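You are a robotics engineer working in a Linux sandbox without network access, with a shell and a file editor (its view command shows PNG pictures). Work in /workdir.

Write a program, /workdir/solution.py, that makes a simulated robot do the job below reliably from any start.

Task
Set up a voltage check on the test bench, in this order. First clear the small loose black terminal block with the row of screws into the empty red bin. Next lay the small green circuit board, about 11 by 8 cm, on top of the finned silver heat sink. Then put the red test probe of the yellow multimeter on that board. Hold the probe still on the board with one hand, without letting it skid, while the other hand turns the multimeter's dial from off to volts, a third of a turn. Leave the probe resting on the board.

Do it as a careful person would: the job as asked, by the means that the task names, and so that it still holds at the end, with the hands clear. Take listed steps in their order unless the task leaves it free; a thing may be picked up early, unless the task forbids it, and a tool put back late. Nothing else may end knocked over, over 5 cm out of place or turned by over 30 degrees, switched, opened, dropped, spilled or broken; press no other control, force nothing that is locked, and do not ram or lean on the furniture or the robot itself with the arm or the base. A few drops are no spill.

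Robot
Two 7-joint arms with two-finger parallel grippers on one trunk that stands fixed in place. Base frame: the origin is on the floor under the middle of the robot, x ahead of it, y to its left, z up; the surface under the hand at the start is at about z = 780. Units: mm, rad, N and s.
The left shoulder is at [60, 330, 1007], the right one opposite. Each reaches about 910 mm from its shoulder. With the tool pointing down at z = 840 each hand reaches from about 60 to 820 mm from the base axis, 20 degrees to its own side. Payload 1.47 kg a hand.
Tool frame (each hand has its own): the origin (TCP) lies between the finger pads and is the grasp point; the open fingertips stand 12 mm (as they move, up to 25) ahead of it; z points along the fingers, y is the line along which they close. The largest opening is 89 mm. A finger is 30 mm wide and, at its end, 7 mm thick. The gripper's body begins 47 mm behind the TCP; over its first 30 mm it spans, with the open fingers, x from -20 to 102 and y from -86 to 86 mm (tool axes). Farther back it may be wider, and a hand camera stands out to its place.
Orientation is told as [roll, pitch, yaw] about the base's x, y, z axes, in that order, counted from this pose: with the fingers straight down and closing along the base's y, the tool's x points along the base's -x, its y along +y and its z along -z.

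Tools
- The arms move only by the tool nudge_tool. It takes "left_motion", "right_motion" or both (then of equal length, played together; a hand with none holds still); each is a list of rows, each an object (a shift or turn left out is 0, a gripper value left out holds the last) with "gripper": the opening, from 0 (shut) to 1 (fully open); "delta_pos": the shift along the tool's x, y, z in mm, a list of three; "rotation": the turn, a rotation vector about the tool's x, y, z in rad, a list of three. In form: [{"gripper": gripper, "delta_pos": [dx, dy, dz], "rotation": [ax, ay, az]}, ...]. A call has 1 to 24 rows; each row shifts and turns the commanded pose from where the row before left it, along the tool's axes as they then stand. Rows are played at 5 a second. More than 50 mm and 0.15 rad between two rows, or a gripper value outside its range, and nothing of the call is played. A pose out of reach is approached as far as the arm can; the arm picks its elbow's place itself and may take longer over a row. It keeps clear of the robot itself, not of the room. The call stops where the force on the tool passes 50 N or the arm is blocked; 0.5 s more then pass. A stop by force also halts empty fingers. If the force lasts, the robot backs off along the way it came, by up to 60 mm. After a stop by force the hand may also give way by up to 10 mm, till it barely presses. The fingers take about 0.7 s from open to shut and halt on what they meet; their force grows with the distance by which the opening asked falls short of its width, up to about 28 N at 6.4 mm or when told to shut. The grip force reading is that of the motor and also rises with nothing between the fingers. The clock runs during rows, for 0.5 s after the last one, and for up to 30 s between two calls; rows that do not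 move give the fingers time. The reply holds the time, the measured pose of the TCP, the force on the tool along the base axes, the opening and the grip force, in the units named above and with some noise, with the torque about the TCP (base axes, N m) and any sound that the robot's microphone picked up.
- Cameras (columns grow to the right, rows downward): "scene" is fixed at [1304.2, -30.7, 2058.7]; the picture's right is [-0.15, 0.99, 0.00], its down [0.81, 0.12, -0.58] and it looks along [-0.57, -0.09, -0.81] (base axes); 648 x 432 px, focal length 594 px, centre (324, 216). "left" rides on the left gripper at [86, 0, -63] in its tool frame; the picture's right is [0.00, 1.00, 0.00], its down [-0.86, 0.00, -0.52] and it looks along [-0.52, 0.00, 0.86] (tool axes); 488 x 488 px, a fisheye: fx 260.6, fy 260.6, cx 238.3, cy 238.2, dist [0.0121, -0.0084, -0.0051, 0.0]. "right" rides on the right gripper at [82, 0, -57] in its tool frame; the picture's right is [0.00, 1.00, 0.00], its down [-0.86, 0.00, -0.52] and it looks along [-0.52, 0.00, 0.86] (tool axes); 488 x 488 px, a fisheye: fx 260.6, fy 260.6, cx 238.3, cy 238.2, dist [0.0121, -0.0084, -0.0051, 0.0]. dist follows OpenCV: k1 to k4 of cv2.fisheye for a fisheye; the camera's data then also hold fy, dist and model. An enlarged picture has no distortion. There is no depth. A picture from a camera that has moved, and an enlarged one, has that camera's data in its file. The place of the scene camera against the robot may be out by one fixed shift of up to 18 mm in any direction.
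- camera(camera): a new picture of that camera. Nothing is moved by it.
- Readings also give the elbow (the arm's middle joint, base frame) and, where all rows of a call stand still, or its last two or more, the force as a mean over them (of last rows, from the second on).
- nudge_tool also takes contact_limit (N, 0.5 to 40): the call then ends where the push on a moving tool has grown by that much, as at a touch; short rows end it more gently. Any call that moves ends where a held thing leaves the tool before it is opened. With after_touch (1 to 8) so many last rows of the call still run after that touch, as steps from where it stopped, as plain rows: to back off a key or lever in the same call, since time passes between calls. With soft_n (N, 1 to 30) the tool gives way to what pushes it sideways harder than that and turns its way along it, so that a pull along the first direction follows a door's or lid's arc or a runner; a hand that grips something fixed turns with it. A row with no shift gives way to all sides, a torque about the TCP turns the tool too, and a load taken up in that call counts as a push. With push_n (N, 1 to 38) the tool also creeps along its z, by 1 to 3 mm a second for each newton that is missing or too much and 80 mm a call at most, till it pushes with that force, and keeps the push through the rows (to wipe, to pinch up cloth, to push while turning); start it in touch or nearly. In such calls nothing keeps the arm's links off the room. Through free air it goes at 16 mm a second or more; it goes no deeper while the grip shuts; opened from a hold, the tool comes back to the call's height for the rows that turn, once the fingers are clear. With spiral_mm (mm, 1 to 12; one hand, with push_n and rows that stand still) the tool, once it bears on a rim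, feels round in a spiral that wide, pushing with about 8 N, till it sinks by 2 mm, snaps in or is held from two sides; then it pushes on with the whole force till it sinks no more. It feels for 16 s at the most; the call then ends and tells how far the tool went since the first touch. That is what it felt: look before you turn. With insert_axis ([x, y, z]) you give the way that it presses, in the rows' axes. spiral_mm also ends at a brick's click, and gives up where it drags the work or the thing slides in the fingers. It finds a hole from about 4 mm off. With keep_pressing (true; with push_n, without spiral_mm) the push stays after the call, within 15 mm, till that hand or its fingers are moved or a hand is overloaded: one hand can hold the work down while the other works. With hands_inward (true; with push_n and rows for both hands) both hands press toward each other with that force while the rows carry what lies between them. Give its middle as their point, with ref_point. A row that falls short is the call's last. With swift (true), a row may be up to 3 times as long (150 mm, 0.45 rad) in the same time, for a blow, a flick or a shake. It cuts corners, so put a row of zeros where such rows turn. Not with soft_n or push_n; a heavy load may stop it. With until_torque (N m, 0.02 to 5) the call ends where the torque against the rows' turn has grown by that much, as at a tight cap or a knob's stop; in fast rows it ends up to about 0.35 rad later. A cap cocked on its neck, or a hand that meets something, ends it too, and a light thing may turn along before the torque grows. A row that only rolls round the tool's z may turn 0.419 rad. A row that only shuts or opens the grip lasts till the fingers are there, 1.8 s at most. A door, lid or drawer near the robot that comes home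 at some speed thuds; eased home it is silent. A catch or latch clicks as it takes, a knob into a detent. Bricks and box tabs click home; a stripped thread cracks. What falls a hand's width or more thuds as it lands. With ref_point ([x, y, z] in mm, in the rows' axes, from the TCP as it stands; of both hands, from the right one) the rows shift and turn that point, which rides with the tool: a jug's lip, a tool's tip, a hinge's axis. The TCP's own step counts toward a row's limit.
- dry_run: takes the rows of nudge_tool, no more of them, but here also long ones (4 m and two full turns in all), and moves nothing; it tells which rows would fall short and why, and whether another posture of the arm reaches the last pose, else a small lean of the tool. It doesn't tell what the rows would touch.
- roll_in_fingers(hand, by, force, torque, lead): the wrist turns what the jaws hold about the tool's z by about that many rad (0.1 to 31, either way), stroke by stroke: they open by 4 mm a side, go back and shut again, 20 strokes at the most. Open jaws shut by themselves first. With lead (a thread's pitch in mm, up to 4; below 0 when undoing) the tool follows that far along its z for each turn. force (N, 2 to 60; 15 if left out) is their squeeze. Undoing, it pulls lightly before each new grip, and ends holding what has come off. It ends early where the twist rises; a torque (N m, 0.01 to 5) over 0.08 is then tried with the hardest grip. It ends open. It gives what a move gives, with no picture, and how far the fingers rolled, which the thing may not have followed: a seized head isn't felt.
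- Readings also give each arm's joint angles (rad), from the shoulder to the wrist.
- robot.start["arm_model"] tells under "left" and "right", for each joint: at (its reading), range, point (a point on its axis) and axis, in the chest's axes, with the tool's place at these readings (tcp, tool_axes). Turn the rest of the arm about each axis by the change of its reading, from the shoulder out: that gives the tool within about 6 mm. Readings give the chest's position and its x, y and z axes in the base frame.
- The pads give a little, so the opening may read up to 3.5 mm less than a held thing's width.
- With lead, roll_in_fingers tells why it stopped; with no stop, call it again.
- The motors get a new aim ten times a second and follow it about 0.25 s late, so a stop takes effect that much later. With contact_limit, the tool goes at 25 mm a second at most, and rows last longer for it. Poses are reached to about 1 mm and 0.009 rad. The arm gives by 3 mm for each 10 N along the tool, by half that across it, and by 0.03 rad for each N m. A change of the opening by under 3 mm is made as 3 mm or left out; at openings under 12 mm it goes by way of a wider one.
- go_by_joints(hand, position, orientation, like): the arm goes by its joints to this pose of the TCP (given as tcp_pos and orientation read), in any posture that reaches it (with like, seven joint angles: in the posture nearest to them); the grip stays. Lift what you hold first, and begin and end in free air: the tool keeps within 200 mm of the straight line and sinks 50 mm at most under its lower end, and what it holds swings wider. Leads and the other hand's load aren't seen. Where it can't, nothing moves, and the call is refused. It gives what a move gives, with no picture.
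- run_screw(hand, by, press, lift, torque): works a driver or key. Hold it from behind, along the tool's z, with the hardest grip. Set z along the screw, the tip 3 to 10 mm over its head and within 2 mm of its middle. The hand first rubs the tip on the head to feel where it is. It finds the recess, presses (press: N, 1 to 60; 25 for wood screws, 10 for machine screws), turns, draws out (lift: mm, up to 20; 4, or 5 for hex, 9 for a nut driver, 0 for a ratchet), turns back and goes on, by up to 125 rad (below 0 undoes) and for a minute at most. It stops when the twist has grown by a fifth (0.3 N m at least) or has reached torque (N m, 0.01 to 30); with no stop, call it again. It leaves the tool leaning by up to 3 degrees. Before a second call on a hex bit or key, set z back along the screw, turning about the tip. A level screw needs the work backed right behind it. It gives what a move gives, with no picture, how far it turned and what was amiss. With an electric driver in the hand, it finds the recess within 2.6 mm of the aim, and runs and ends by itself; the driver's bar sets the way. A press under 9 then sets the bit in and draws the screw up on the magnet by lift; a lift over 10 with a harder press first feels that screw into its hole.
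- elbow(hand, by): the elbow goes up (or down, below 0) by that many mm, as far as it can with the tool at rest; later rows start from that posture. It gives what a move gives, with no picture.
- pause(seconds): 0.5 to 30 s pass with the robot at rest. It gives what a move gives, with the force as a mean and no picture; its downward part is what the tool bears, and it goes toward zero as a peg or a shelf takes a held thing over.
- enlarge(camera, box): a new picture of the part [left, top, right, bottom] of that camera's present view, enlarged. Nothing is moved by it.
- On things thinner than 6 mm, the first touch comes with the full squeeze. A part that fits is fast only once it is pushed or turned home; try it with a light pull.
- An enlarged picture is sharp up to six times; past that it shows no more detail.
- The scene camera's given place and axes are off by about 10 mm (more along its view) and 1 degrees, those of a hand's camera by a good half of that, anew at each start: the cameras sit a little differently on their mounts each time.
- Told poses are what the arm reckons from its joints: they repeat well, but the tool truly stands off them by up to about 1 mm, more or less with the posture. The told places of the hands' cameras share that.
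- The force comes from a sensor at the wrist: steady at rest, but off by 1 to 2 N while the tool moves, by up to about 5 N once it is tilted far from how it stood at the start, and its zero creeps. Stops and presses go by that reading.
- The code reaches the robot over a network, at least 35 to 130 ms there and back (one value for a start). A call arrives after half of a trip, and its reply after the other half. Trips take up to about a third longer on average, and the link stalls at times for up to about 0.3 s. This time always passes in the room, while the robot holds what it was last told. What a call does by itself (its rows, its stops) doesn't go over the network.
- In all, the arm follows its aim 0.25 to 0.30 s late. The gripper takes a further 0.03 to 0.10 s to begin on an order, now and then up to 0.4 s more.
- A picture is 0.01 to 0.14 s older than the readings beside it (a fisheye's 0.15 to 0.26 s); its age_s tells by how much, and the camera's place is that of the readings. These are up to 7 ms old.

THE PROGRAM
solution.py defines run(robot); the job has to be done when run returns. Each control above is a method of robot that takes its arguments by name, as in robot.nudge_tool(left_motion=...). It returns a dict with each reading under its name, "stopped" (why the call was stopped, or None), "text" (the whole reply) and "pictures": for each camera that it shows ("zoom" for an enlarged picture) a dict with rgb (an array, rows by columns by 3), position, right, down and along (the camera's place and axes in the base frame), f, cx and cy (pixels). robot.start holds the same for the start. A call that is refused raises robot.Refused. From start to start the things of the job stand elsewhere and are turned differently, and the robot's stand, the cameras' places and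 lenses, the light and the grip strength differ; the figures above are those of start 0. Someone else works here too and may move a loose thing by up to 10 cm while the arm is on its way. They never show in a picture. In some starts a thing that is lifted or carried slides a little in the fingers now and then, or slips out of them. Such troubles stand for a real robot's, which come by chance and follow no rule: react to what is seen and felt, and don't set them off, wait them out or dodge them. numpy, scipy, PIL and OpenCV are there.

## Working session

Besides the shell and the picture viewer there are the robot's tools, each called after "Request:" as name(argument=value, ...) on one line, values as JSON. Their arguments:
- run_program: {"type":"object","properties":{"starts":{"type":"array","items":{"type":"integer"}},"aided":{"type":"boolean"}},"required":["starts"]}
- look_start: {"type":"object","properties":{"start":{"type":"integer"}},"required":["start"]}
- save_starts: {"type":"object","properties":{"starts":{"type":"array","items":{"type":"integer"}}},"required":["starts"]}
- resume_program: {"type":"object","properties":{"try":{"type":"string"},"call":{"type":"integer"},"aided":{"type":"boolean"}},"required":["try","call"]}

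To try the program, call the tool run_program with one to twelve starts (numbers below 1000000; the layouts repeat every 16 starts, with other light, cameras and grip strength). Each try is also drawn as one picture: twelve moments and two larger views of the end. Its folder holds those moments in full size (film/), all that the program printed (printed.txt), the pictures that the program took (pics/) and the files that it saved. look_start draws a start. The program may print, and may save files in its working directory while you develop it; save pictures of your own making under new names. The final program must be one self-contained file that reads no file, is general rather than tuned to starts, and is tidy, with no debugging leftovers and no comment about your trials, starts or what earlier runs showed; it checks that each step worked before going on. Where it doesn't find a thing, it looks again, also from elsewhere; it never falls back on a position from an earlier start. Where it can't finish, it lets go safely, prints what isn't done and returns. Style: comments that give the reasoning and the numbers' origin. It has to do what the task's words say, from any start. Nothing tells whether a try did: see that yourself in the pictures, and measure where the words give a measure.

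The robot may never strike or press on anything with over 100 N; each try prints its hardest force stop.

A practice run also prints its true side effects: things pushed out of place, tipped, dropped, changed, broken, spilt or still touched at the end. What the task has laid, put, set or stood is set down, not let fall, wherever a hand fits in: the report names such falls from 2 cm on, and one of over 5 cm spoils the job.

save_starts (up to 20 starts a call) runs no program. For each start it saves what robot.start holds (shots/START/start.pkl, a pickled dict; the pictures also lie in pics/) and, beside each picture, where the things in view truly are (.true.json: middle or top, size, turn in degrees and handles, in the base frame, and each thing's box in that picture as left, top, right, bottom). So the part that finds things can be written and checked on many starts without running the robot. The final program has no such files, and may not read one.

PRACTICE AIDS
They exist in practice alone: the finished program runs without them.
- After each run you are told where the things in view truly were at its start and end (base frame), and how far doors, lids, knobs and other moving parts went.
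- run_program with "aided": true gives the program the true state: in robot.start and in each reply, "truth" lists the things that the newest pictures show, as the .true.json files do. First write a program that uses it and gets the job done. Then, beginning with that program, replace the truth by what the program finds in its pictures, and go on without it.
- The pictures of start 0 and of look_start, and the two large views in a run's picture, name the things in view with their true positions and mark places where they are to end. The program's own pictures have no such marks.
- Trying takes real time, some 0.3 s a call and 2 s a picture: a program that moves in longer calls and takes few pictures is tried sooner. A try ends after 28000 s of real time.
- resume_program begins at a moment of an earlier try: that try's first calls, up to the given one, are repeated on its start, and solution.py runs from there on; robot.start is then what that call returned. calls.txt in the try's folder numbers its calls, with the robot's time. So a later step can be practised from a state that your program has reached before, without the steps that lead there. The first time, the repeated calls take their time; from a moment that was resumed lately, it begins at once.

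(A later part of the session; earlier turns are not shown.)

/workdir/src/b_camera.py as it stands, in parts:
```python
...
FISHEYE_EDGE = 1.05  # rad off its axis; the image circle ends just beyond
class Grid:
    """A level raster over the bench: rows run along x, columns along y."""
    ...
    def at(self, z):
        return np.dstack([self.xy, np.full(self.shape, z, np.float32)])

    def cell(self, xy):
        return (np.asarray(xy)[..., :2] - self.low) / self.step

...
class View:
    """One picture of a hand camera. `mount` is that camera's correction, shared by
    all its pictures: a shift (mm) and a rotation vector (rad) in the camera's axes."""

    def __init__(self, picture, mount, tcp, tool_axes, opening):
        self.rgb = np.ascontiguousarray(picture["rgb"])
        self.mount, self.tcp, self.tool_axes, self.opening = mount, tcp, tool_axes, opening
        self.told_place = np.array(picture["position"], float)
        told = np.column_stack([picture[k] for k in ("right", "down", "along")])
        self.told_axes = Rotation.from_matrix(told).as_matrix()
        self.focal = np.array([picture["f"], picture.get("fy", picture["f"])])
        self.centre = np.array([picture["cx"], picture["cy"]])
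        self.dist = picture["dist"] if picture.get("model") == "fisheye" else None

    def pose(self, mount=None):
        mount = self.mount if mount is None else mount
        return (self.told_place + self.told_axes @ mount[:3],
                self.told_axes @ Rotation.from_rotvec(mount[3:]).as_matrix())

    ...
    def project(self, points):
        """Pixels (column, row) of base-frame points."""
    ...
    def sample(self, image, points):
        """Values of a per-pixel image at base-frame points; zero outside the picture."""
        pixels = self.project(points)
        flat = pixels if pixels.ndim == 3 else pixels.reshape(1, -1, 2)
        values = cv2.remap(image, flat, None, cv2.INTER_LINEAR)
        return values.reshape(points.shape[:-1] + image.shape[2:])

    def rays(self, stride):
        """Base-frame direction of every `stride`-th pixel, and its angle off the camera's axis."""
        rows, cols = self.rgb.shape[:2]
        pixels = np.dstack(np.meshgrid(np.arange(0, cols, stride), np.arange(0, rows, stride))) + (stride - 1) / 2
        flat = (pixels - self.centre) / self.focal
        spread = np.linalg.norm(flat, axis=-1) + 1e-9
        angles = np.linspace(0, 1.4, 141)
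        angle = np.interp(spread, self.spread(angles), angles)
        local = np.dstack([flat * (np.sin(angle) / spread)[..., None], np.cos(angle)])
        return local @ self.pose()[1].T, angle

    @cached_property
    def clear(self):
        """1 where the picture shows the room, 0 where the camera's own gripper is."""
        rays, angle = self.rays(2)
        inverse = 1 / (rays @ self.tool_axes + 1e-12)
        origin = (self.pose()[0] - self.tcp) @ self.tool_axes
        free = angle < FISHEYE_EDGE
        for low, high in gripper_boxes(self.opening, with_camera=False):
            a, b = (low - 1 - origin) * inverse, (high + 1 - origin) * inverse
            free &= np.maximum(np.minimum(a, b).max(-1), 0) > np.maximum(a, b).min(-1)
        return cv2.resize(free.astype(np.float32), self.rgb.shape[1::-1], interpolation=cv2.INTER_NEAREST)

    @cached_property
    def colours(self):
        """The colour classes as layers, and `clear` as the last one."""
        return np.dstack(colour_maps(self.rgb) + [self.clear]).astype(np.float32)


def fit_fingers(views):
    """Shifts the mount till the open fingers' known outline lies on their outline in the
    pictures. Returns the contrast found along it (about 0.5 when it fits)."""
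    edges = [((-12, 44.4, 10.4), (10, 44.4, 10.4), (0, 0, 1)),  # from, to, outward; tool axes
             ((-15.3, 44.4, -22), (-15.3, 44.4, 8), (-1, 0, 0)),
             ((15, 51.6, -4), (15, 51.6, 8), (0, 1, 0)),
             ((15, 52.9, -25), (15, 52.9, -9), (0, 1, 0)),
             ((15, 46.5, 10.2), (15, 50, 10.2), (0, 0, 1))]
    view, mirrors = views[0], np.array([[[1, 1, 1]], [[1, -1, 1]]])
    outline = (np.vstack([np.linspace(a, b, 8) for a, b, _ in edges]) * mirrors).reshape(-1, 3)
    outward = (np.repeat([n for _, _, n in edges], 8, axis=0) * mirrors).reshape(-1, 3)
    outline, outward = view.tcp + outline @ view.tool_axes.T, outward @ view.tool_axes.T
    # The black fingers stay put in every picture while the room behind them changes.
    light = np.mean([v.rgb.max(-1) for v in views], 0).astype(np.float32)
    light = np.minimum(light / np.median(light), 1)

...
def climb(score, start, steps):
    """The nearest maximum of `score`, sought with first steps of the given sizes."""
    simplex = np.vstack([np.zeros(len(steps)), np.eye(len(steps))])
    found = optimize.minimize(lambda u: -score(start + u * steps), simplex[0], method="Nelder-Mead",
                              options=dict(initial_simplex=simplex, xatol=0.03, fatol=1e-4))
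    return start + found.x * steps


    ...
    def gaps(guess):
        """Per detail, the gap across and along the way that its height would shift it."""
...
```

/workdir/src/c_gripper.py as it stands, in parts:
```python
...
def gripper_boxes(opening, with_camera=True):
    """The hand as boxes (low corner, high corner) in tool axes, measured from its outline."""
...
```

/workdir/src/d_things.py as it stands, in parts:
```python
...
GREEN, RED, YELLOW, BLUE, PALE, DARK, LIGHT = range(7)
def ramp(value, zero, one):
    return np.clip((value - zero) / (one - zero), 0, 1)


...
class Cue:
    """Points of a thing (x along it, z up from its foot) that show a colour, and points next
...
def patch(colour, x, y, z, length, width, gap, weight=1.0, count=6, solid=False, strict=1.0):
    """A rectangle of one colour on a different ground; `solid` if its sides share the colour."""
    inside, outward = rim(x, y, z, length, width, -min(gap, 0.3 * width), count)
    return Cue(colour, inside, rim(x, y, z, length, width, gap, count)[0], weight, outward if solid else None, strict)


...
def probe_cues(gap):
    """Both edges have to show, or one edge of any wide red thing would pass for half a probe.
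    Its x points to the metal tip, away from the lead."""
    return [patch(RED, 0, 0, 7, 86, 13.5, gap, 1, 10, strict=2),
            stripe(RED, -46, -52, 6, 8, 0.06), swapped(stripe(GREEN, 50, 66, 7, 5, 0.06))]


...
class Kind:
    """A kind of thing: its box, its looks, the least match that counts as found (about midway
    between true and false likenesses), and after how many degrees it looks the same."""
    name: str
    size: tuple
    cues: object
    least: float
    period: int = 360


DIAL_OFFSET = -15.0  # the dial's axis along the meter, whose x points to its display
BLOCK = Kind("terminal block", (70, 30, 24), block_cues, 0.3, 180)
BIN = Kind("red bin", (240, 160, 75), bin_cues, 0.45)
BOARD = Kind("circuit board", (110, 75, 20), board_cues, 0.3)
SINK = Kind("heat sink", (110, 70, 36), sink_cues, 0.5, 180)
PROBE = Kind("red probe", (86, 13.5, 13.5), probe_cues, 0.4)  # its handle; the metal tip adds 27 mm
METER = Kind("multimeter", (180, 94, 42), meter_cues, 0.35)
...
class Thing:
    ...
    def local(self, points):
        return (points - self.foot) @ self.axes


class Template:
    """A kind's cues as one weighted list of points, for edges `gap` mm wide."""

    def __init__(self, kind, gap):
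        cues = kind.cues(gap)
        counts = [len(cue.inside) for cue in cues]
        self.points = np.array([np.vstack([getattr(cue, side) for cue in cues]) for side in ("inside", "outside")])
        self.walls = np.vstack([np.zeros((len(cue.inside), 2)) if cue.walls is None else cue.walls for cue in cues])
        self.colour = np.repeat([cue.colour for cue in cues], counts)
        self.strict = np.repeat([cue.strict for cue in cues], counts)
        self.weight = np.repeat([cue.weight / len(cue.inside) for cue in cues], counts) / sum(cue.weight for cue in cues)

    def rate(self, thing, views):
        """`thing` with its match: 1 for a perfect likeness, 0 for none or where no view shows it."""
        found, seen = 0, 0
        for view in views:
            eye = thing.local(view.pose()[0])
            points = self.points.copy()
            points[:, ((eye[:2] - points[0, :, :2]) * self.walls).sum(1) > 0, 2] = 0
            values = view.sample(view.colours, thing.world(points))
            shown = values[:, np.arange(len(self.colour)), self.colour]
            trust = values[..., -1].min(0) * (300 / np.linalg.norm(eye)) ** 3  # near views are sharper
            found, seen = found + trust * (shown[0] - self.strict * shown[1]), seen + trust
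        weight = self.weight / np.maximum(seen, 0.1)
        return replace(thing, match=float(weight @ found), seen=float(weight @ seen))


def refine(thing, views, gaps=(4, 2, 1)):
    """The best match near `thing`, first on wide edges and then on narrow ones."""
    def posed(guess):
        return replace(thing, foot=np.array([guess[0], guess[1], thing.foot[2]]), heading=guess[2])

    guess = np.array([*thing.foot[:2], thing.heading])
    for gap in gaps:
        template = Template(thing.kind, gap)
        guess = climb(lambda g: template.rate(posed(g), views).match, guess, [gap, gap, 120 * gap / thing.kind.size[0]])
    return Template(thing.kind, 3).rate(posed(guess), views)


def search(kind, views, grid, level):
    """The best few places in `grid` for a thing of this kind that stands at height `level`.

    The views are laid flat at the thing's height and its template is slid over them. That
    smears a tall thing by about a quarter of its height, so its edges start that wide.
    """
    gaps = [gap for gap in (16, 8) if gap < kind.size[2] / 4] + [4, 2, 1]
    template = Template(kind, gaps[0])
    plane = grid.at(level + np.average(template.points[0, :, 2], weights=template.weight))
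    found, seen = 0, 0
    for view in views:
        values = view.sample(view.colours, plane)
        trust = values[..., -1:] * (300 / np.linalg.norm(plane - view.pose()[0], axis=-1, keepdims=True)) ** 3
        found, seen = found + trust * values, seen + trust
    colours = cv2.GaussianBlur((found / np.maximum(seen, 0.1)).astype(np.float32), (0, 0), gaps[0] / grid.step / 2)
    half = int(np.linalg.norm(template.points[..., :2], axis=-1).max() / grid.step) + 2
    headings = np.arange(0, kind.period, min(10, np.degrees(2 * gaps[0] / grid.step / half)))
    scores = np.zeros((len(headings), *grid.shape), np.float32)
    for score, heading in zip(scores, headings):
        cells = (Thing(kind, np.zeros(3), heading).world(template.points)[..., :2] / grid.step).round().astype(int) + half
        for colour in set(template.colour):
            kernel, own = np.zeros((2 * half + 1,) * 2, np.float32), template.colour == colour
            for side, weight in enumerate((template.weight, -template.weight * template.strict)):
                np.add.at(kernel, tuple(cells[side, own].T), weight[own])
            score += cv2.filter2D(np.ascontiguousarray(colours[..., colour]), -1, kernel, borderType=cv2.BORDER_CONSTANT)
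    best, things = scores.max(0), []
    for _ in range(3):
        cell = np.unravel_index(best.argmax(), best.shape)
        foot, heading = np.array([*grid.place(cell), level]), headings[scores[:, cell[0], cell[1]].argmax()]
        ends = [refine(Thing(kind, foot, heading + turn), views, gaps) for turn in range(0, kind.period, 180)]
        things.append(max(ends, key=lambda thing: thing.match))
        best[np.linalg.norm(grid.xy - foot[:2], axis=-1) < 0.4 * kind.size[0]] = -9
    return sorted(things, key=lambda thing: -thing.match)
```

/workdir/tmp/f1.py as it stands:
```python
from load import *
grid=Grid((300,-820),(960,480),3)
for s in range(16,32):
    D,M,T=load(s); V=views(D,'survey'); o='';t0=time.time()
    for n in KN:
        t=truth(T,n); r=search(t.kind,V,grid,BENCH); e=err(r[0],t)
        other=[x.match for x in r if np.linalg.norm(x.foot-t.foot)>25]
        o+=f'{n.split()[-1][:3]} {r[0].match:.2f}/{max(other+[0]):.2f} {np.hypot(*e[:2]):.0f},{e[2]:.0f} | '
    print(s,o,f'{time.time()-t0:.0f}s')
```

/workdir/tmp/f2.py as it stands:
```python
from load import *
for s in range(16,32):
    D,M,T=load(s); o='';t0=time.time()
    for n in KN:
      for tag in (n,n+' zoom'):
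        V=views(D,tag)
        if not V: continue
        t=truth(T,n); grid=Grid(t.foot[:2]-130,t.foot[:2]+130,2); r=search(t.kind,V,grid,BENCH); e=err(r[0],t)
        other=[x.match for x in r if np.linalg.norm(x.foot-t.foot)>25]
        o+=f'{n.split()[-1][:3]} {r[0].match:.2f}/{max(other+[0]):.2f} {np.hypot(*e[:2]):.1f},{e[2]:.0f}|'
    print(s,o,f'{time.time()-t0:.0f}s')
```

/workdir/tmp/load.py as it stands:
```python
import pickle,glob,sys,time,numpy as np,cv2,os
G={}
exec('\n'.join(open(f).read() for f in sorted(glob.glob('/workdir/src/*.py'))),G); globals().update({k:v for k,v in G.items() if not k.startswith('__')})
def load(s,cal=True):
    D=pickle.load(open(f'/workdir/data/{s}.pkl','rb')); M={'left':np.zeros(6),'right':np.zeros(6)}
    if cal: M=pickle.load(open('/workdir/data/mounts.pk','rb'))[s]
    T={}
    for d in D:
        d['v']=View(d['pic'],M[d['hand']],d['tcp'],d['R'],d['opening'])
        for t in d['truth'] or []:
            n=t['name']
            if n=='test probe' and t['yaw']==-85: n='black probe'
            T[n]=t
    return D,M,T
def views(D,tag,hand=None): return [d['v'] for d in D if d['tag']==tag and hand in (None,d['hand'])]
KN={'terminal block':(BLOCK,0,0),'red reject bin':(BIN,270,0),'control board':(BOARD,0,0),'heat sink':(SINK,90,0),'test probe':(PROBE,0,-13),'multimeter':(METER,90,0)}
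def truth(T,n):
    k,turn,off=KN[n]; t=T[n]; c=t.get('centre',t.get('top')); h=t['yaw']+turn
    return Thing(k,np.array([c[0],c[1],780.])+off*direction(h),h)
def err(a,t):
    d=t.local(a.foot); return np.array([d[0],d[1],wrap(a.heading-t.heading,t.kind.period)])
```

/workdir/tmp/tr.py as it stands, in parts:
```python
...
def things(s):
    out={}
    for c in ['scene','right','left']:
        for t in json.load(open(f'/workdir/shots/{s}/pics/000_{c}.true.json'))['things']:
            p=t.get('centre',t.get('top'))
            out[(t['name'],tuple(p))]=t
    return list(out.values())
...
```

View /workdir/tmp/m.png

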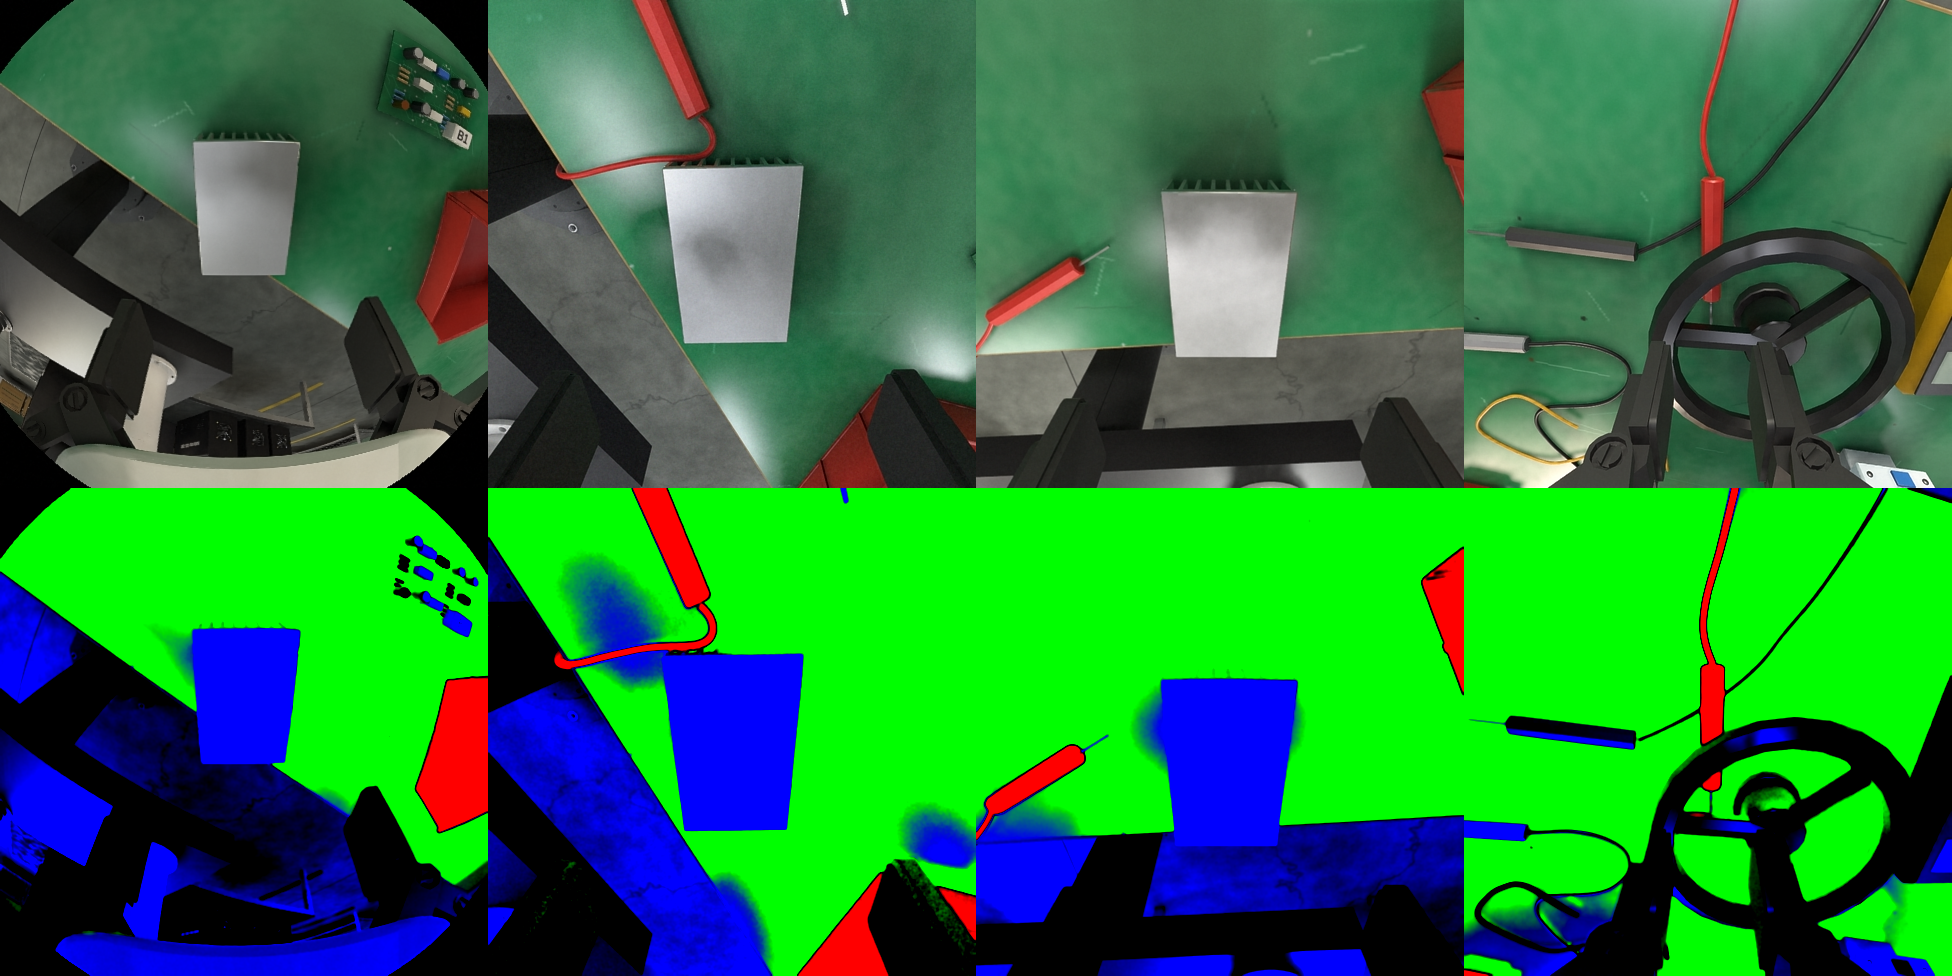

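```bash
cd /workdir && python3 - <<'E'
p='src/d_things.py'; s=open(p).read()
s=s.replace('''    """A kind's cues as one weighted list of points, for edges `gap` mm wide."""

    def __init__(self, kind, gap):
        cues = kind.cues(gap)
''','''    """A kind's cues as one weighted list of points. Edges are tested at several `gaps` (mm)
    at once, which makes the match peak at the true pose instead of being flat around it."""

    def __init__(self, kind, gaps):
        cues = [cue for gap in gaps for cue in kind.cues(gap)]
''')
s=s.replace('''def refine(thing, views, gaps=(4, 2, 1)):
    """The best match near `thing`, first on wide edges and then on narrow ones."""''','''def refine(thing, views, reach=6):
    """The best match within about `reach` mm of `thing`, first on wide edges and then on narrow ones."""''')
s=s.replace('''    for gap in gaps:
        template = Template(thing.kind, gap)
        guess = climb(lambda g: template.rate(posed(g), views).match, guess, [gap, gap, 120 * gap / thing.kind.size[0]])
    return Template(thing.kind, 3).rate(posed(guess), views)''','''    for widest in (reach, 3):
        template, step = Template(thing.kind, np.linspace(0.2, 1, 4) * widest), widest / 2
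        guess = climb(lambda g: template.rate(posed(g), views).match, guess, [step, step, 120 * step / thing.kind.size[0]])
    return Template(thing.kind, [3]).rate(posed(guess), views)''')
s=s.replace('''    gaps = [gap for gap in (16, 8) if gap < kind.size[2] / 4] + [4, 2, 1]
    template = Template(kind, gaps[0])
''','''    smear = max(4, kind.size[2] / 5)
    template = Template(kind, [smear])
''').replace("gaps[0] / grid.step / 2","smear / grid.step / 2").replace("2 * gaps[0] / grid.step / half","2 * smear / grid.step / half").replace("views, gaps) for turn","views, 1.5 * smear) for turn").replace("about a quarter of its height","about a fifth of its height")
open(p,'w').write(s)
E
cd tmp; sed -i "s/for tag in (n,n+' zoom'):/for tag in (n,):/" f2.py; python3 f1.py > f1.txt & python3 f2.py > f2.txt; wait; cat f1.txt f2.txt
```

```text
16 blo 0.35/0.20 3,2 | bin 0.85/0.28 3,0 | boa 0.62/0.19 2,0 | sin 0.81/0.23 1,0 | pro 0.67/0.28 1,-0 | mul 0.53/0.08 1,-0 |  7s
17 blo 0.57/0.15 0,0 | bin 0.72/0.08 2,0 | boa 0.61/0.12 1,-0 | sin 0.76/0.27 1,0 | pro 0.82/0.39 1,1 | mul 0.48/0.01 0,-0 |  6s
18 blo 0.44/0.15 2,1 | bin 0.83/0.28 4,-0 | boa 0.59/0.11 2,-0 | sin 0.86/0.28 1,0 | pro 0.80/0.00 1,1 | mul 0.55/0.03 1,0 |  6s
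19 blo 0.50/0.18 2,0 | bin 0.83/0.23 2,0 | boa 0.65/0.08 1,-0 | sin 0.87/0.28 1,-0 | pro 0.77/0.37 1,-0 | mul 0.58/0.04 0,0 |  6s
20 blo 0.46/0.15 3,-0 | bin 0.86/0.32 3,1 | boa 0.52/0.07 3,0 | sin 0.85/0.25 2,0 | pro 0.77/0.37 1,-0 | mul 0.51/0.00 1,-0 |  6s
21 blo 0.36/0.13 1,3 | bin 0.77/0.32 3,0 | boa 0.62/0.08 0,-0 | sin 0.81/0.26 2,0 | pro 0.83/0.35 3,0 | mul 0.56/0.09 2,1 |  6s
22 blo 0.76/0.21 1,-0 | bin 0.89/0.28 1,-0 | boa 0.54/0.11 1,-0 | sin 0.76/0.20 0,-0 | pro 0.81/0.35 0,0 | mul 0.52/0.09 1,-1 |  6s
23 blo 0.45/0.17 2,-2 | bin 0.61/0.00 4,0 | boa 0.57/0.08 0,-0 | sin 0.88/0.18 1,0 | pro 0.72/0.31 0,1 | mul 0.54/0.06 1,-0 |  6s
24 blo 0.39/0.19 2,0 | bin 0.85/0.00 4,0 | boa 0.66/0.19 0,0 | sin 0.81/0.25 1,-0 | pro 0.52/0.25 2,-179 | mul 0.53/0.04 1,0 |  6s
25 blo 0.42/0.16 1,0 | bin 0.85/0.00 0,-0 | boa 0.67/0.11 1,-0 | sin 0.72/0.24 0,-0 | pro 0.74/0.45 1,-0 | mul 0.58/0.03 1,-0 |  6s
26 blo 0.43/0.20 0,1 | bin 0.84/0.00 3,0 | boa 0.67/0.19 1,-0 | sin 0.81/0.22 1,-0 | pro 0.81/0.34 1,0 | mul 0.61/0.03 1,0 |  6s
27 blo 0.55/0.14 2,-1 | bin 0.85/0.33 2,0 | boa 0.41/0.07 1,-0 | sin 0.64/0.24 0,-1 | pro 0.79/0.32 0,1 | mul 0.56/0.18 2,1 |  6s
28 blo 0.64/0.16 2,-1 | bin 0.61/0.00 3,0 | boa 0.61/0.08 1,0 | sin 0.83/0.21 1,1 | pro 0.46/0.24 0,-1 | mul 0.52/0.09 0,-0 |  6s
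29 blo 0.59/0.23 1,0 | bin 0.81/0.33 1,0 | boa 0.60/0.08 1,-1 | sin 0.87/0.20 0,1 | pro 0.81/0.00 0,1 | mul 0.61/0.06 1,0 |  6s
30 blo 0.51/0.21 1,-0 | bin 0.63/0.30 3,1 | boa 0.69/0.08 1,0 | sin 0.72/0.19 1,0 | pro 0.81/0.39 0,-1 | mul 0.56/0.12 2,1 |  6s
31 blo 0.55/0.17 1,-2 | bin 0.84/0.32 1,0 | boa 0.58/0.15 2,-1 | sin 0.85/0.35 1,-0 | pro 0.67/0.00 1,0 | mul 0.44/0.15 1,0 |  7s
16 blo 0.77/0.19 3.5,1|boa 0.79/0.29 1.8,-0|sin 1.00/0.38 1.3,1|pro 0.73/0.37 1.2,-0|mul 0.61/0.14 0.8,-0| 2s
17 blo 0.81/0.17 0.9,1|boa 0.82/0.32 1.7,-0|sin 0.97/0.35 0.9,0|pro 0.88/0.44 3.4,1|mul 0.61/0.16 0.9,1| 1s
18 blo 0.88/0.17 1.9,0|boa 0.72/0.14 1.7,-1|sin 0.99/0.36 1.1,0|pro 0.88/0.41 2.3,1|mul 0.62/0.18 1.2,0| 1s
19 blo 0.69/0.16 1.5,-0|boa 0.80/0.31 1.5,-0|sin 1.00/0.00 0.4,0|pro 0.87/0.45 1.4,0|mul 0.62/0.20 1.2,1| 1s
20 blo 0.80/0.22 2.2,-1|boa 0.72/0.21 1.7,-0|sin 1.00/0.36 1.2,0|pro 0.89/0.42 1.5,-0|mul 0.59/0.14 0.5,0| 1s
21 blo 0.60/0.23 1.2,-1|boa 0.78/0.31 1.7,-1|sin 1.00/0.36 0.8,0|pro 0.89/0.39 2.4,-0|mul 0.61/0.22 1.7,1| 1s
22 blo 0.87/0.17 1.3,-0|boa 0.79/0.25 0.8,1|sin 1.00/0.43 0.8,0|pro 0.79/0.43 0.2,-0|mul 0.63/0.16 1.4,0| 1s
23 blo 0.63/0.29 1.6,0|boa 0.80/0.29 2.8,-0|sin 1.00/0.36 1.5,-0|pro 0.90/0.52 0.7,0|mul 0.60/0.16 1.5,0| 1s
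24 blo 0.69/0.19 1.2,0|boa 0.75/0.30 1.5,-1|sin 0.90/0.33 1.5,-0|pro 0.86/0.52 0.7,-0|mul 0.62/0.17 1.5,1| 1s
25 blo 0.69/0.17 0.7,0|boa 0.71/0.31 1.0,-0|sin 0.92/0.32 0.6,-0|pro 0.89/0.57 1.3,-0|mul 0.62/0.16 0.6,0| 1s
26 blo 0.74/0.21 1.8,0|boa 0.66/0.22 2.1,0|sin 1.00/0.43 0.6,-0|pro 0.87/0.46 1.5,0|mul 0.62/0.22 2.0,0| 1s
27 blo 0.88/0.18 0.8,-1|boa 0.88/0.21 0.9,0|sin 0.78/0.39 1.5,-0|pro 0.86/0.36 1.1,-0|mul 0.65/0.15 1.6,1| 1s
28 blo 0.70/0.00 1.3,1|boa 0.77/0.30 0.6,-0|sin 0.95/0.36 1.0,0|pro 0.65/0.65 36.0,1|mul 0.63/0.13 0.7,1| 1s
29 blo 0.81/0.21 0.8,-0|boa 0.81/0.31 0.2,0|sin 0.96/0.25 0.4,0|pro 0.87/0.46 1.8,0|mul 0.63/0.22 0.6,1| 1s
30 blo 0.63/0.29 0.5,0|boa 0.75/0.29 1.5,-0|sin 0.93/0.32 0.2,0|pro 0.88/0.36 1.0,-0|mul 0.63/0.16 1.9,0| 1s
31 blo 0.84/0.16 1.0,-1|boa 0.71/0.27 2.0,-1|sin 0.72/0.26 1.6,-1|pro 0.89/0.46 1.8,1|mul 0.61/0.15 1.0,1| 1s
```

```bash
cd /workdir && python3 - <<'E'
p='src/d_things.py'; s=open(p).read()
s=s.replace('''    return [patch(RED, 0, 0, 7, 86, 13.5, gap, 1, 10, strict=2),
''','''    shoulders = np.array([(end, side, 0) for end in (-1, 1) for side in (-1, 1)])
    return [patch(RED, 0, 0, 7, 86, 13.5, gap, 1, 10, strict=2),
            Cue(RED, shoulders * (43 - gap, 4.5, 0) + (0, 0, 7), shoulders * (43 + gap, 4.5, 0) + (0, 0, 7), 0.25),
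''')
s=s.replace('''    period: int = 360

''','''    period: int = 360
    nose: float = 0.0  # what sticks out beyond the box, along its x

    @property
    def box(self):
        length, width, height = self.size
        return np.array([-length / 2, -width / 2, 0]), np.array([length / 2 + self.nose, width / 2, height])

''')
s=s.replace('''probe_cues, 0.4)  # its handle; the metal tip adds 27 mm''','''probe_cues, 0.4, nose=27)''').replace("board_cues, 0.3)","board_cues, 0.33)")
s=s.replace('''        return (points - self.foot) @ self.axes
''','''        return (points - self.foot) @ self.axes

    def covers(self, points, margin):
        """Which points lie over or under it, with its outline grown by `margin`."""
        low, high = self.kind.box
        flat = self.local(points)[..., :2]
        return ((flat > low[:2] - margin) & (flat < high[:2] + margin)).all(-1)
''')
open(p,'w').write(s)
p='src/b_camera.py'; s=open(p).read()
s=s.replace('''        pixels = self.project(points)
        flat = pixels if pixels.ndim == 3 else pixels.reshape(1, -1, 2)
        values = cv2.remap(image, flat, None, cv2.INTER_LINEAR)
        return values.reshape(points.shape[:-1] + image.shape[2:])
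''','''        pixels = self.project(points).reshape(-1, 2)
        width = min(len(pixels), 4096)  # remap takes its list in the shape of a picture
        values = cv2.remap(image, np.resize(pixels, (-(-len(pixels) // width), width, 2)), None, cv2.INTER_LINEAR)
        return values.reshape(-1, *image.shape[2:])[:len(pixels)].reshape(points.shape[:-1] + image.shape[2:])
''')
s=s.replace('''    """One picture of a hand camera. `mount` is that camera's correction, shared by
    all its pictures: a shift (mm) and a rotation vector (rad) in the camera's axes."""

    def __init__(self, picture, mount, tcp, tool_axes, opening):
        self.rgb = np.ascontiguousarray(picture["rgb"])
        self.mount, self.tcp, self.tool_axes, self.opening = mount, tcp, tool_axes, opening
''','''    """One picture of a hand camera. `mount` is that camera's correction, shared by all its
    pictures: a shift (mm) and a rotation vector (rad) in the camera's axes. `load` is the
    thing in the hand, if any."""

    def __init__(self, picture, mount, tcp, tool_axes, opening, load=None):
        self.rgb = np.ascontiguousarray(picture["rgb"])
        self.mount, self.tcp, self.tool_axes, self.opening, self.load = mount, tcp, tool_axes, opening, load
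''')
s=s.replace('''        """1 where the picture shows the room, 0 where the camera's own gripper is."""
        rays, angle = self.rays(2)
        inverse = 1 / (rays @ self.tool_axes + 1e-12)
        origin = (self.pose()[0] - self.tcp) @ self.tool_axes
        free = angle < FISHEYE_EDGE
        for low, high in gripper_boxes(self.opening, with_camera=False):
            a, b = (low - 1 - origin) * inverse, (high + 1 - origin) * inverse
            free &= np.maximum(np.minimum(a, b).max(-1), 0) > np.maximum(a, b).min(-1)
''','''        """1 where the picture shows the room, 0 where the camera's own gripper or its load is."""
        rays, angle = self.rays(2)
        bodies = [(self.tcp, self.tool_axes, gripper_boxes(self.opening, with_camera=False), 1)]
        if self.load:
            bodies.append((self.load.foot, self.load.axes, [self.load.kind.box], 3))
        free = angle < FISHEYE_EDGE
        for centre, axes, boxes, margin in bodies:
            origin, inverse = (self.pose()[0] - centre) @ axes, 1 / (rays @ axes + 1e-12)
            for low, high in boxes:
                a, b = (low - margin - origin) * inverse, (high + margin - origin) * inverse
                free &= np.maximum(np.minimum(a, b).max(-1), 0) > np.maximum(a, b).min(-1)
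''')
open(p,'w').write(s)
E
cat > src/e_clutter.py <<'E'


# ----------------------------------------------------------------------------- what is in the way

AREA = Grid((240, -840), (1020, 540), 3)  # all that the hands can reach, and a hand's width more
BIN_WALL, BIN_FLOOR = 6.0, 4.0


class Clutter:
    """What stands on the bench, found by carving: where a picture shows bare bench, the
    whole ray to it is empty. What no picture has cleared counts as solid."""

    def __init__(self):
        self.solid = np.vstack([AREA.at(BENCH + z).reshape(-1, 3) for z in [*range(3, 130, 6), 145, 160]])

    def carve(self, view):
        # One pixel of margin, and near rays only, so that small camera errors don't eat thin things.
        shown = cv2.erode(view.colours[..., [GREEN, RED]] * view.clear[..., None], np.ones((3, 3)))
        bare, red = view.sample(shown, self.solid).T > 0.8
        empty = bare | (red & (self.solid[:, 2] > BENCH + BIN.size[2]))  # no red thing tops the bin
        self.solid = self.solid[~empty | (np.linalg.norm(self.solid - view.pose()[0], axis=1) > 560)]

    def forget(self, thing):
        """Drops a known thing, as its exact box stands for it. Carving leaves it a roof no
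        higher than it is wide; what is higher there belongs to something that overhangs it."""
        own = thing.covers(self.solid, 4) & (self.solid[:, 2] < thing.top + thing.kind.size[1])
        self.solid = self.solid[~own]

    def relief(self, things):
        """Height above the bench, cell by cell, with these known things put in."""
        heights = np.zeros(AREA.shape, np.float32)
        np.maximum.at(heights, tuple(AREA.cell(self.solid).round().astype(int).T), self.solid[:, 2] - BENCH + 3)
        # Rays that pass the front edge end on the floor and clear nothing, but nothing stands there.
        lowest = np.bincount(AREA.cell(self.solid[self.solid[:, 2] < BENCH + 4])[:, 0].round().astype(int))
        heights[:np.argmax(lowest < 0.7 * AREA.shape[1]) + 3] = 0
        for thing in things:
            height = np.where(thing.covers(AREA.at(0), 0), thing.top - BENCH, 0)
            if thing.kind is BIN:
                height[thing.covers(AREA.at(0), -BIN_WALL)] = 0
            heights = np.maximum(heights, height, dtype=np.float32)
        return Relief(heights)


class Relief:
    """A height map, grown by several margins, that tells how crowded a place is. Since it has
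    no overhangs, whatever fits at a place can also go straight up from there."""
    PRICES = {0: 8.0, 3: 3.0, 6: 1.5, 12: 0.7, 21: 0.2}  # margin: cost of cutting well into it

    def __init__(self, heights):
        self.grown = []
        for margin in self.PRICES:
            size = 2 * round(margin / AREA.step) + 1
            grown = cv2.dilate(heights, cv2.getStructuringElement(cv2.MORPH_ELLIPSE, (size, size)))
            # Leads, 6 mm high at most, give way, so they need no headroom.
            self.grown.append(BENCH + grown + margin / 2 * (grown > 6))
        self.grown = np.dstack(self.grown)

    def depths(self, points):
        """Per margin, how far the deepest of the points lies under the map."""
        cells = np.clip(AREA.cell(points).round().astype(int), 0, np.subtract(AREA.shape, 1))
        return (self.grown[cells[:, 0], cells[:, 1]] - points[:, 2:]).max(0)

    def crowding(self, points):
        return float(ramp(self.depths(points), 0, 15) @ list(self.PRICES.values()))
E
cd tmp && cat > c1.py <<'E'
from load import *
ims=[]
for s in map(int,sys.argv[1:]):
    D,M,T=load(s); t0=time.time(); C=Clutter()
    for v in views(D,'survey'): C.carve(v)
    t1=time.time(); things=[truth(T,n) for n in KN]
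    for t in things: C.forget(t)
    R=C.relief(things); print(s,len(C.solid),t1-t0,time.time()-t1)
    h=R.grown[...,0]-BENCH
    im=cv2.applyColorMap(np.clip(np.sqrt(h/163)*255,0,255).astype(np.uint8),cv2.COLORMAP_TURBO)
    ims.append(cv2.resize(im,None,fx=2,fy=2,interpolation=cv2.INTER_NEAREST))
cv2.imwrite('m.png',np.vstack([np.hstack(ims[i:i+2]) for i in range(0,len(ims),2)]))
E
python3 c1.py 16 19 24 28 25 17
```

```text
16 908843 2.1721031665802 0.34824490547180176
19 1007560 2.0887913703918457 0.3697819709777832
24 950298 2.0712215900421143 0.3279612064361572
28 972832 2.101639747619629 0.3350846767425537
25 1105707 2.198028087615967 0.4051508903503418
17 1085652 2.2202742099761963 0.3832414150238037
```

View /workdir/tmp/m.png

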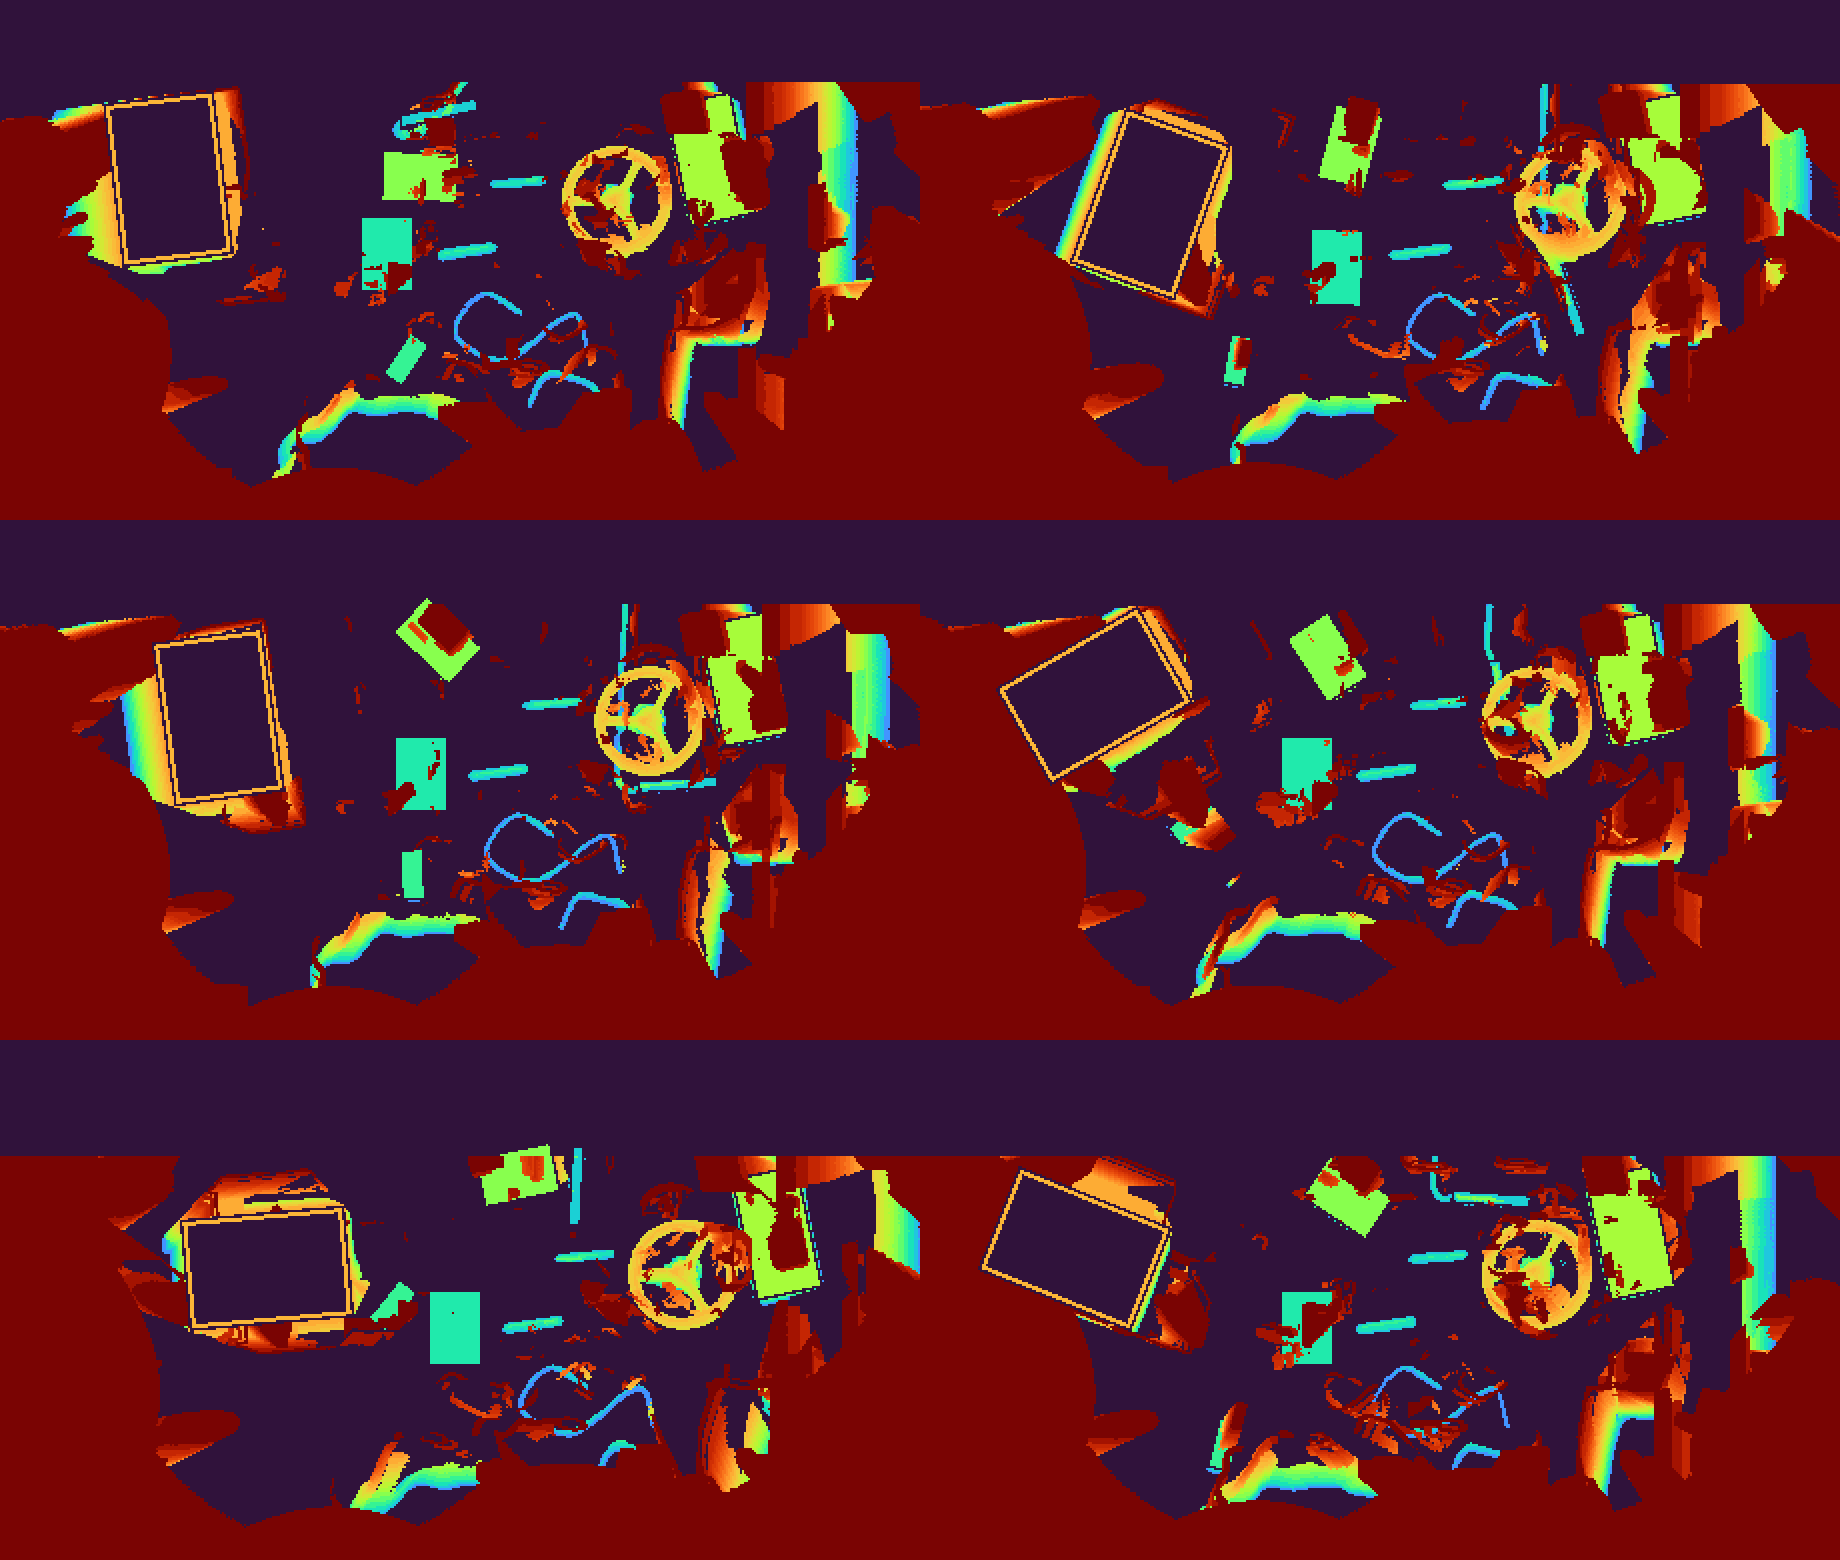

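```bash
cd /workdir && python3 - <<'E'
p='src/b_camera.py'; s=open(p).read()
a=s.index('    def rays(self, stride):'); b=s.index('    @cached_property\n    def colours')
s=s[:a]+'''    @cached_property
    def rays(self):
        """Direction of every second pixel, in the camera's axes."""
        rows, cols = self.rgb.shape[:2]
        flat = (np.dstack(np.meshgrid(np.arange(0, cols, 2), np.arange(0, rows, 2))) + 0.5 - self.centre) / self.focal
        spread = np.linalg.norm(flat, axis=-1) + 1e-9
        angles = np.linspace(0, 1.4, 141)
        angle = np.interp(spread, self.spread(angles), angles)
        return np.dstack([flat * (np.sin(angle) / spread)[..., None], np.cos(angle)])

    def per_pixel(self, per_ray):
        return cv2.resize(per_ray.astype(np.float32), self.rgb.shape[1::-1], interpolation=cv2.INTER_NEAREST)

    def misses(self, boxes, origin, axes, margin):
        """1 for the pixels that look past all these boxes, which are given in that frame."""
        eye, eye_axes = self.pose()
        eye, inverse, past = (eye - origin) @ axes, 1 / (self.rays @ (eye_axes.T @ axes) + 1e-12), True
        for low, high in boxes:
            a, b = (low - margin - eye) * inverse, (high + margin - eye) * inverse
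            past &= np.maximum(np.minimum(a, b).max(-1), 0) > np.maximum(a, b).min(-1)
        return self.per_pixel(past)

    def beside(self, thing):
        """1 for the pixels that look past a thing."""
        return self.misses([thing.kind.box], thing.foot, thing.axes, 3)

    @cached_property
    def clear(self):
        """1 where the picture shows the room, 0 where the camera's own gripper or its load is."""
        return (self.per_pixel(self.rays[..., 2] > np.cos(FISHEYE_EDGE)) * (self.beside(self.load) if self.load else 1)
                * self.misses(gripper_boxes(self.opening, with_camera=False), self.tcp, self.tool_axes, 1))

'''+s[b:]
open(p,'w').write(s)
p='src/e_clutter.py'; s=open(p).read()
a=s.index('class Clutter'); b=s.index('class Relief')
s=s[:a]+'''class Clutter:
    """What else stands on the bench, found by carving a lattice of points: where a picture
    shows bare bench, the whole ray to it is empty. A point that was never cleared is solid
    once enough pictures showed something there that no known thing accounts for."""

    def __init__(self, views):
        self.points = np.vstack([AREA.at(BENCH + z).reshape(-1, 3) for z in [*range(3, 130, 6), 145, 160]])
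        self.sightings = np.zeros(len(self.points), np.int8)
        green = np.max([view.sample(view.colours[..., GREEN] * view.clear, AREA.at(BENCH)) for view in views], 0)
        self.front_edge = AREA.xy[np.argmax(green.mean(1) > 0.3), 0, 0]

    def carve(self, view, things):
        # One pixel of margin, and near rays only, so that small camera errors don't eat thin things.
        bare, red = (cv2.erode(view.colours[..., colour] * view.clear, np.ones((3, 3))) for colour in (GREEN, RED))
        strange = np.prod([view.beside(thing) for thing in things] + [view.clear, 1 - bare], axis=0)
        bare, red, strange = view.sample(np.dstack([bare, red, strange]), self.points).T > 0.8
        eye, height = view.pose()[0], self.points[:, 2] - BENCH
        near = np.linalg.norm(self.points - eye, axis=1) < 560
        landing = eye[0] + (self.points[:, 0] - eye[0]) * (eye[2] - BENCH) / np.maximum(eye[2] - self.points[:, 2], 1)
        self.sightings += near & strange & (landing > self.front_edge + 10)
        keep = ~(near & (bare | (red & (height > BIN.size[2]))))  # no red thing tops the bin
        for thing in things:  # a known thing is put in as its box, so it can be moved later
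            keep &= ~(thing.covers(self.points, 4) & (self.points[:, 2] < thing.top + thing.kind.size[1] / 2))
        self.points, self.sightings = self.points[keep], self.sightings[keep]

    def relief(self, things):
        """The heights of all that is solid, with these known things put in."""
        # The higher a point, the likelier it is that rays to unrelated things cross there.
        solid = self.points[self.sightings > np.digitize(self.points[:, 2] - BENCH, [12, 70])]
        heights = np.zeros(AREA.shape, np.float32)
        np.maximum.at(heights, tuple(AREA.cell(solid).round().astype(int).T), solid[:, 2] - BENCH + 3)
        for thing in things:
            inside = thing.covers(AREA.at(0), 0)
            if thing.kind is BIN:
                inside &= ~thing.covers(AREA.at(0), -BIN_WALL)
            heights[inside] = np.maximum(heights[inside], thing.top - BENCH)
        return Relief(heights)


'''+s[b:]
open(p,'w').write(s)
E
cd tmp && cat > c1.py <<'E'
from load import *
ims=[]
for s in map(int,sys.argv[1:]):
    D,M,T=load(s); t0=time.time(); V=views(D,'start')+views(D,'survey'); C=Clutter(V); things=[truth(T,n) for n in KN]
    for v in V: C.carve(v,things)
    t1=time.time()
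    R=C.relief(things); print(s,C.front_edge,len(C.points),t1-t0,time.time()-t1)
    h=R.grown[...,0]-BENCH
    im=cv2.applyColorMap(np.clip(np.sqrt(h/163)*255,0,255).astype(np.uint8),cv2.COLORMAP_TURBO)
    ims.append(cv2.resize(im,None,fx=2,fy=2,interpolation=cv2.INTER_NEAREST))
cv2.imwrite('m.png',np.vstack([np.hstack(ims[i:i+2]) for i in range(0,len(ims),2)]))
E
python3 c1.py 16 19 24 28 25 17
```

```text
16 351.0 846294 6.577475070953369 0.044509172439575195
19 354.0 852651 6.220214128494263 0.03741955757141113
24 351.0 811278 5.963564157485962 0.0395660400390625
28 354.0 856684 6.649305582046509 0.04173779487609863
25 402.0 1064522 7.29299521446228 0.041550397872924805
17 402.0 1027691 6.948733329772949 0.04099416732788086
```

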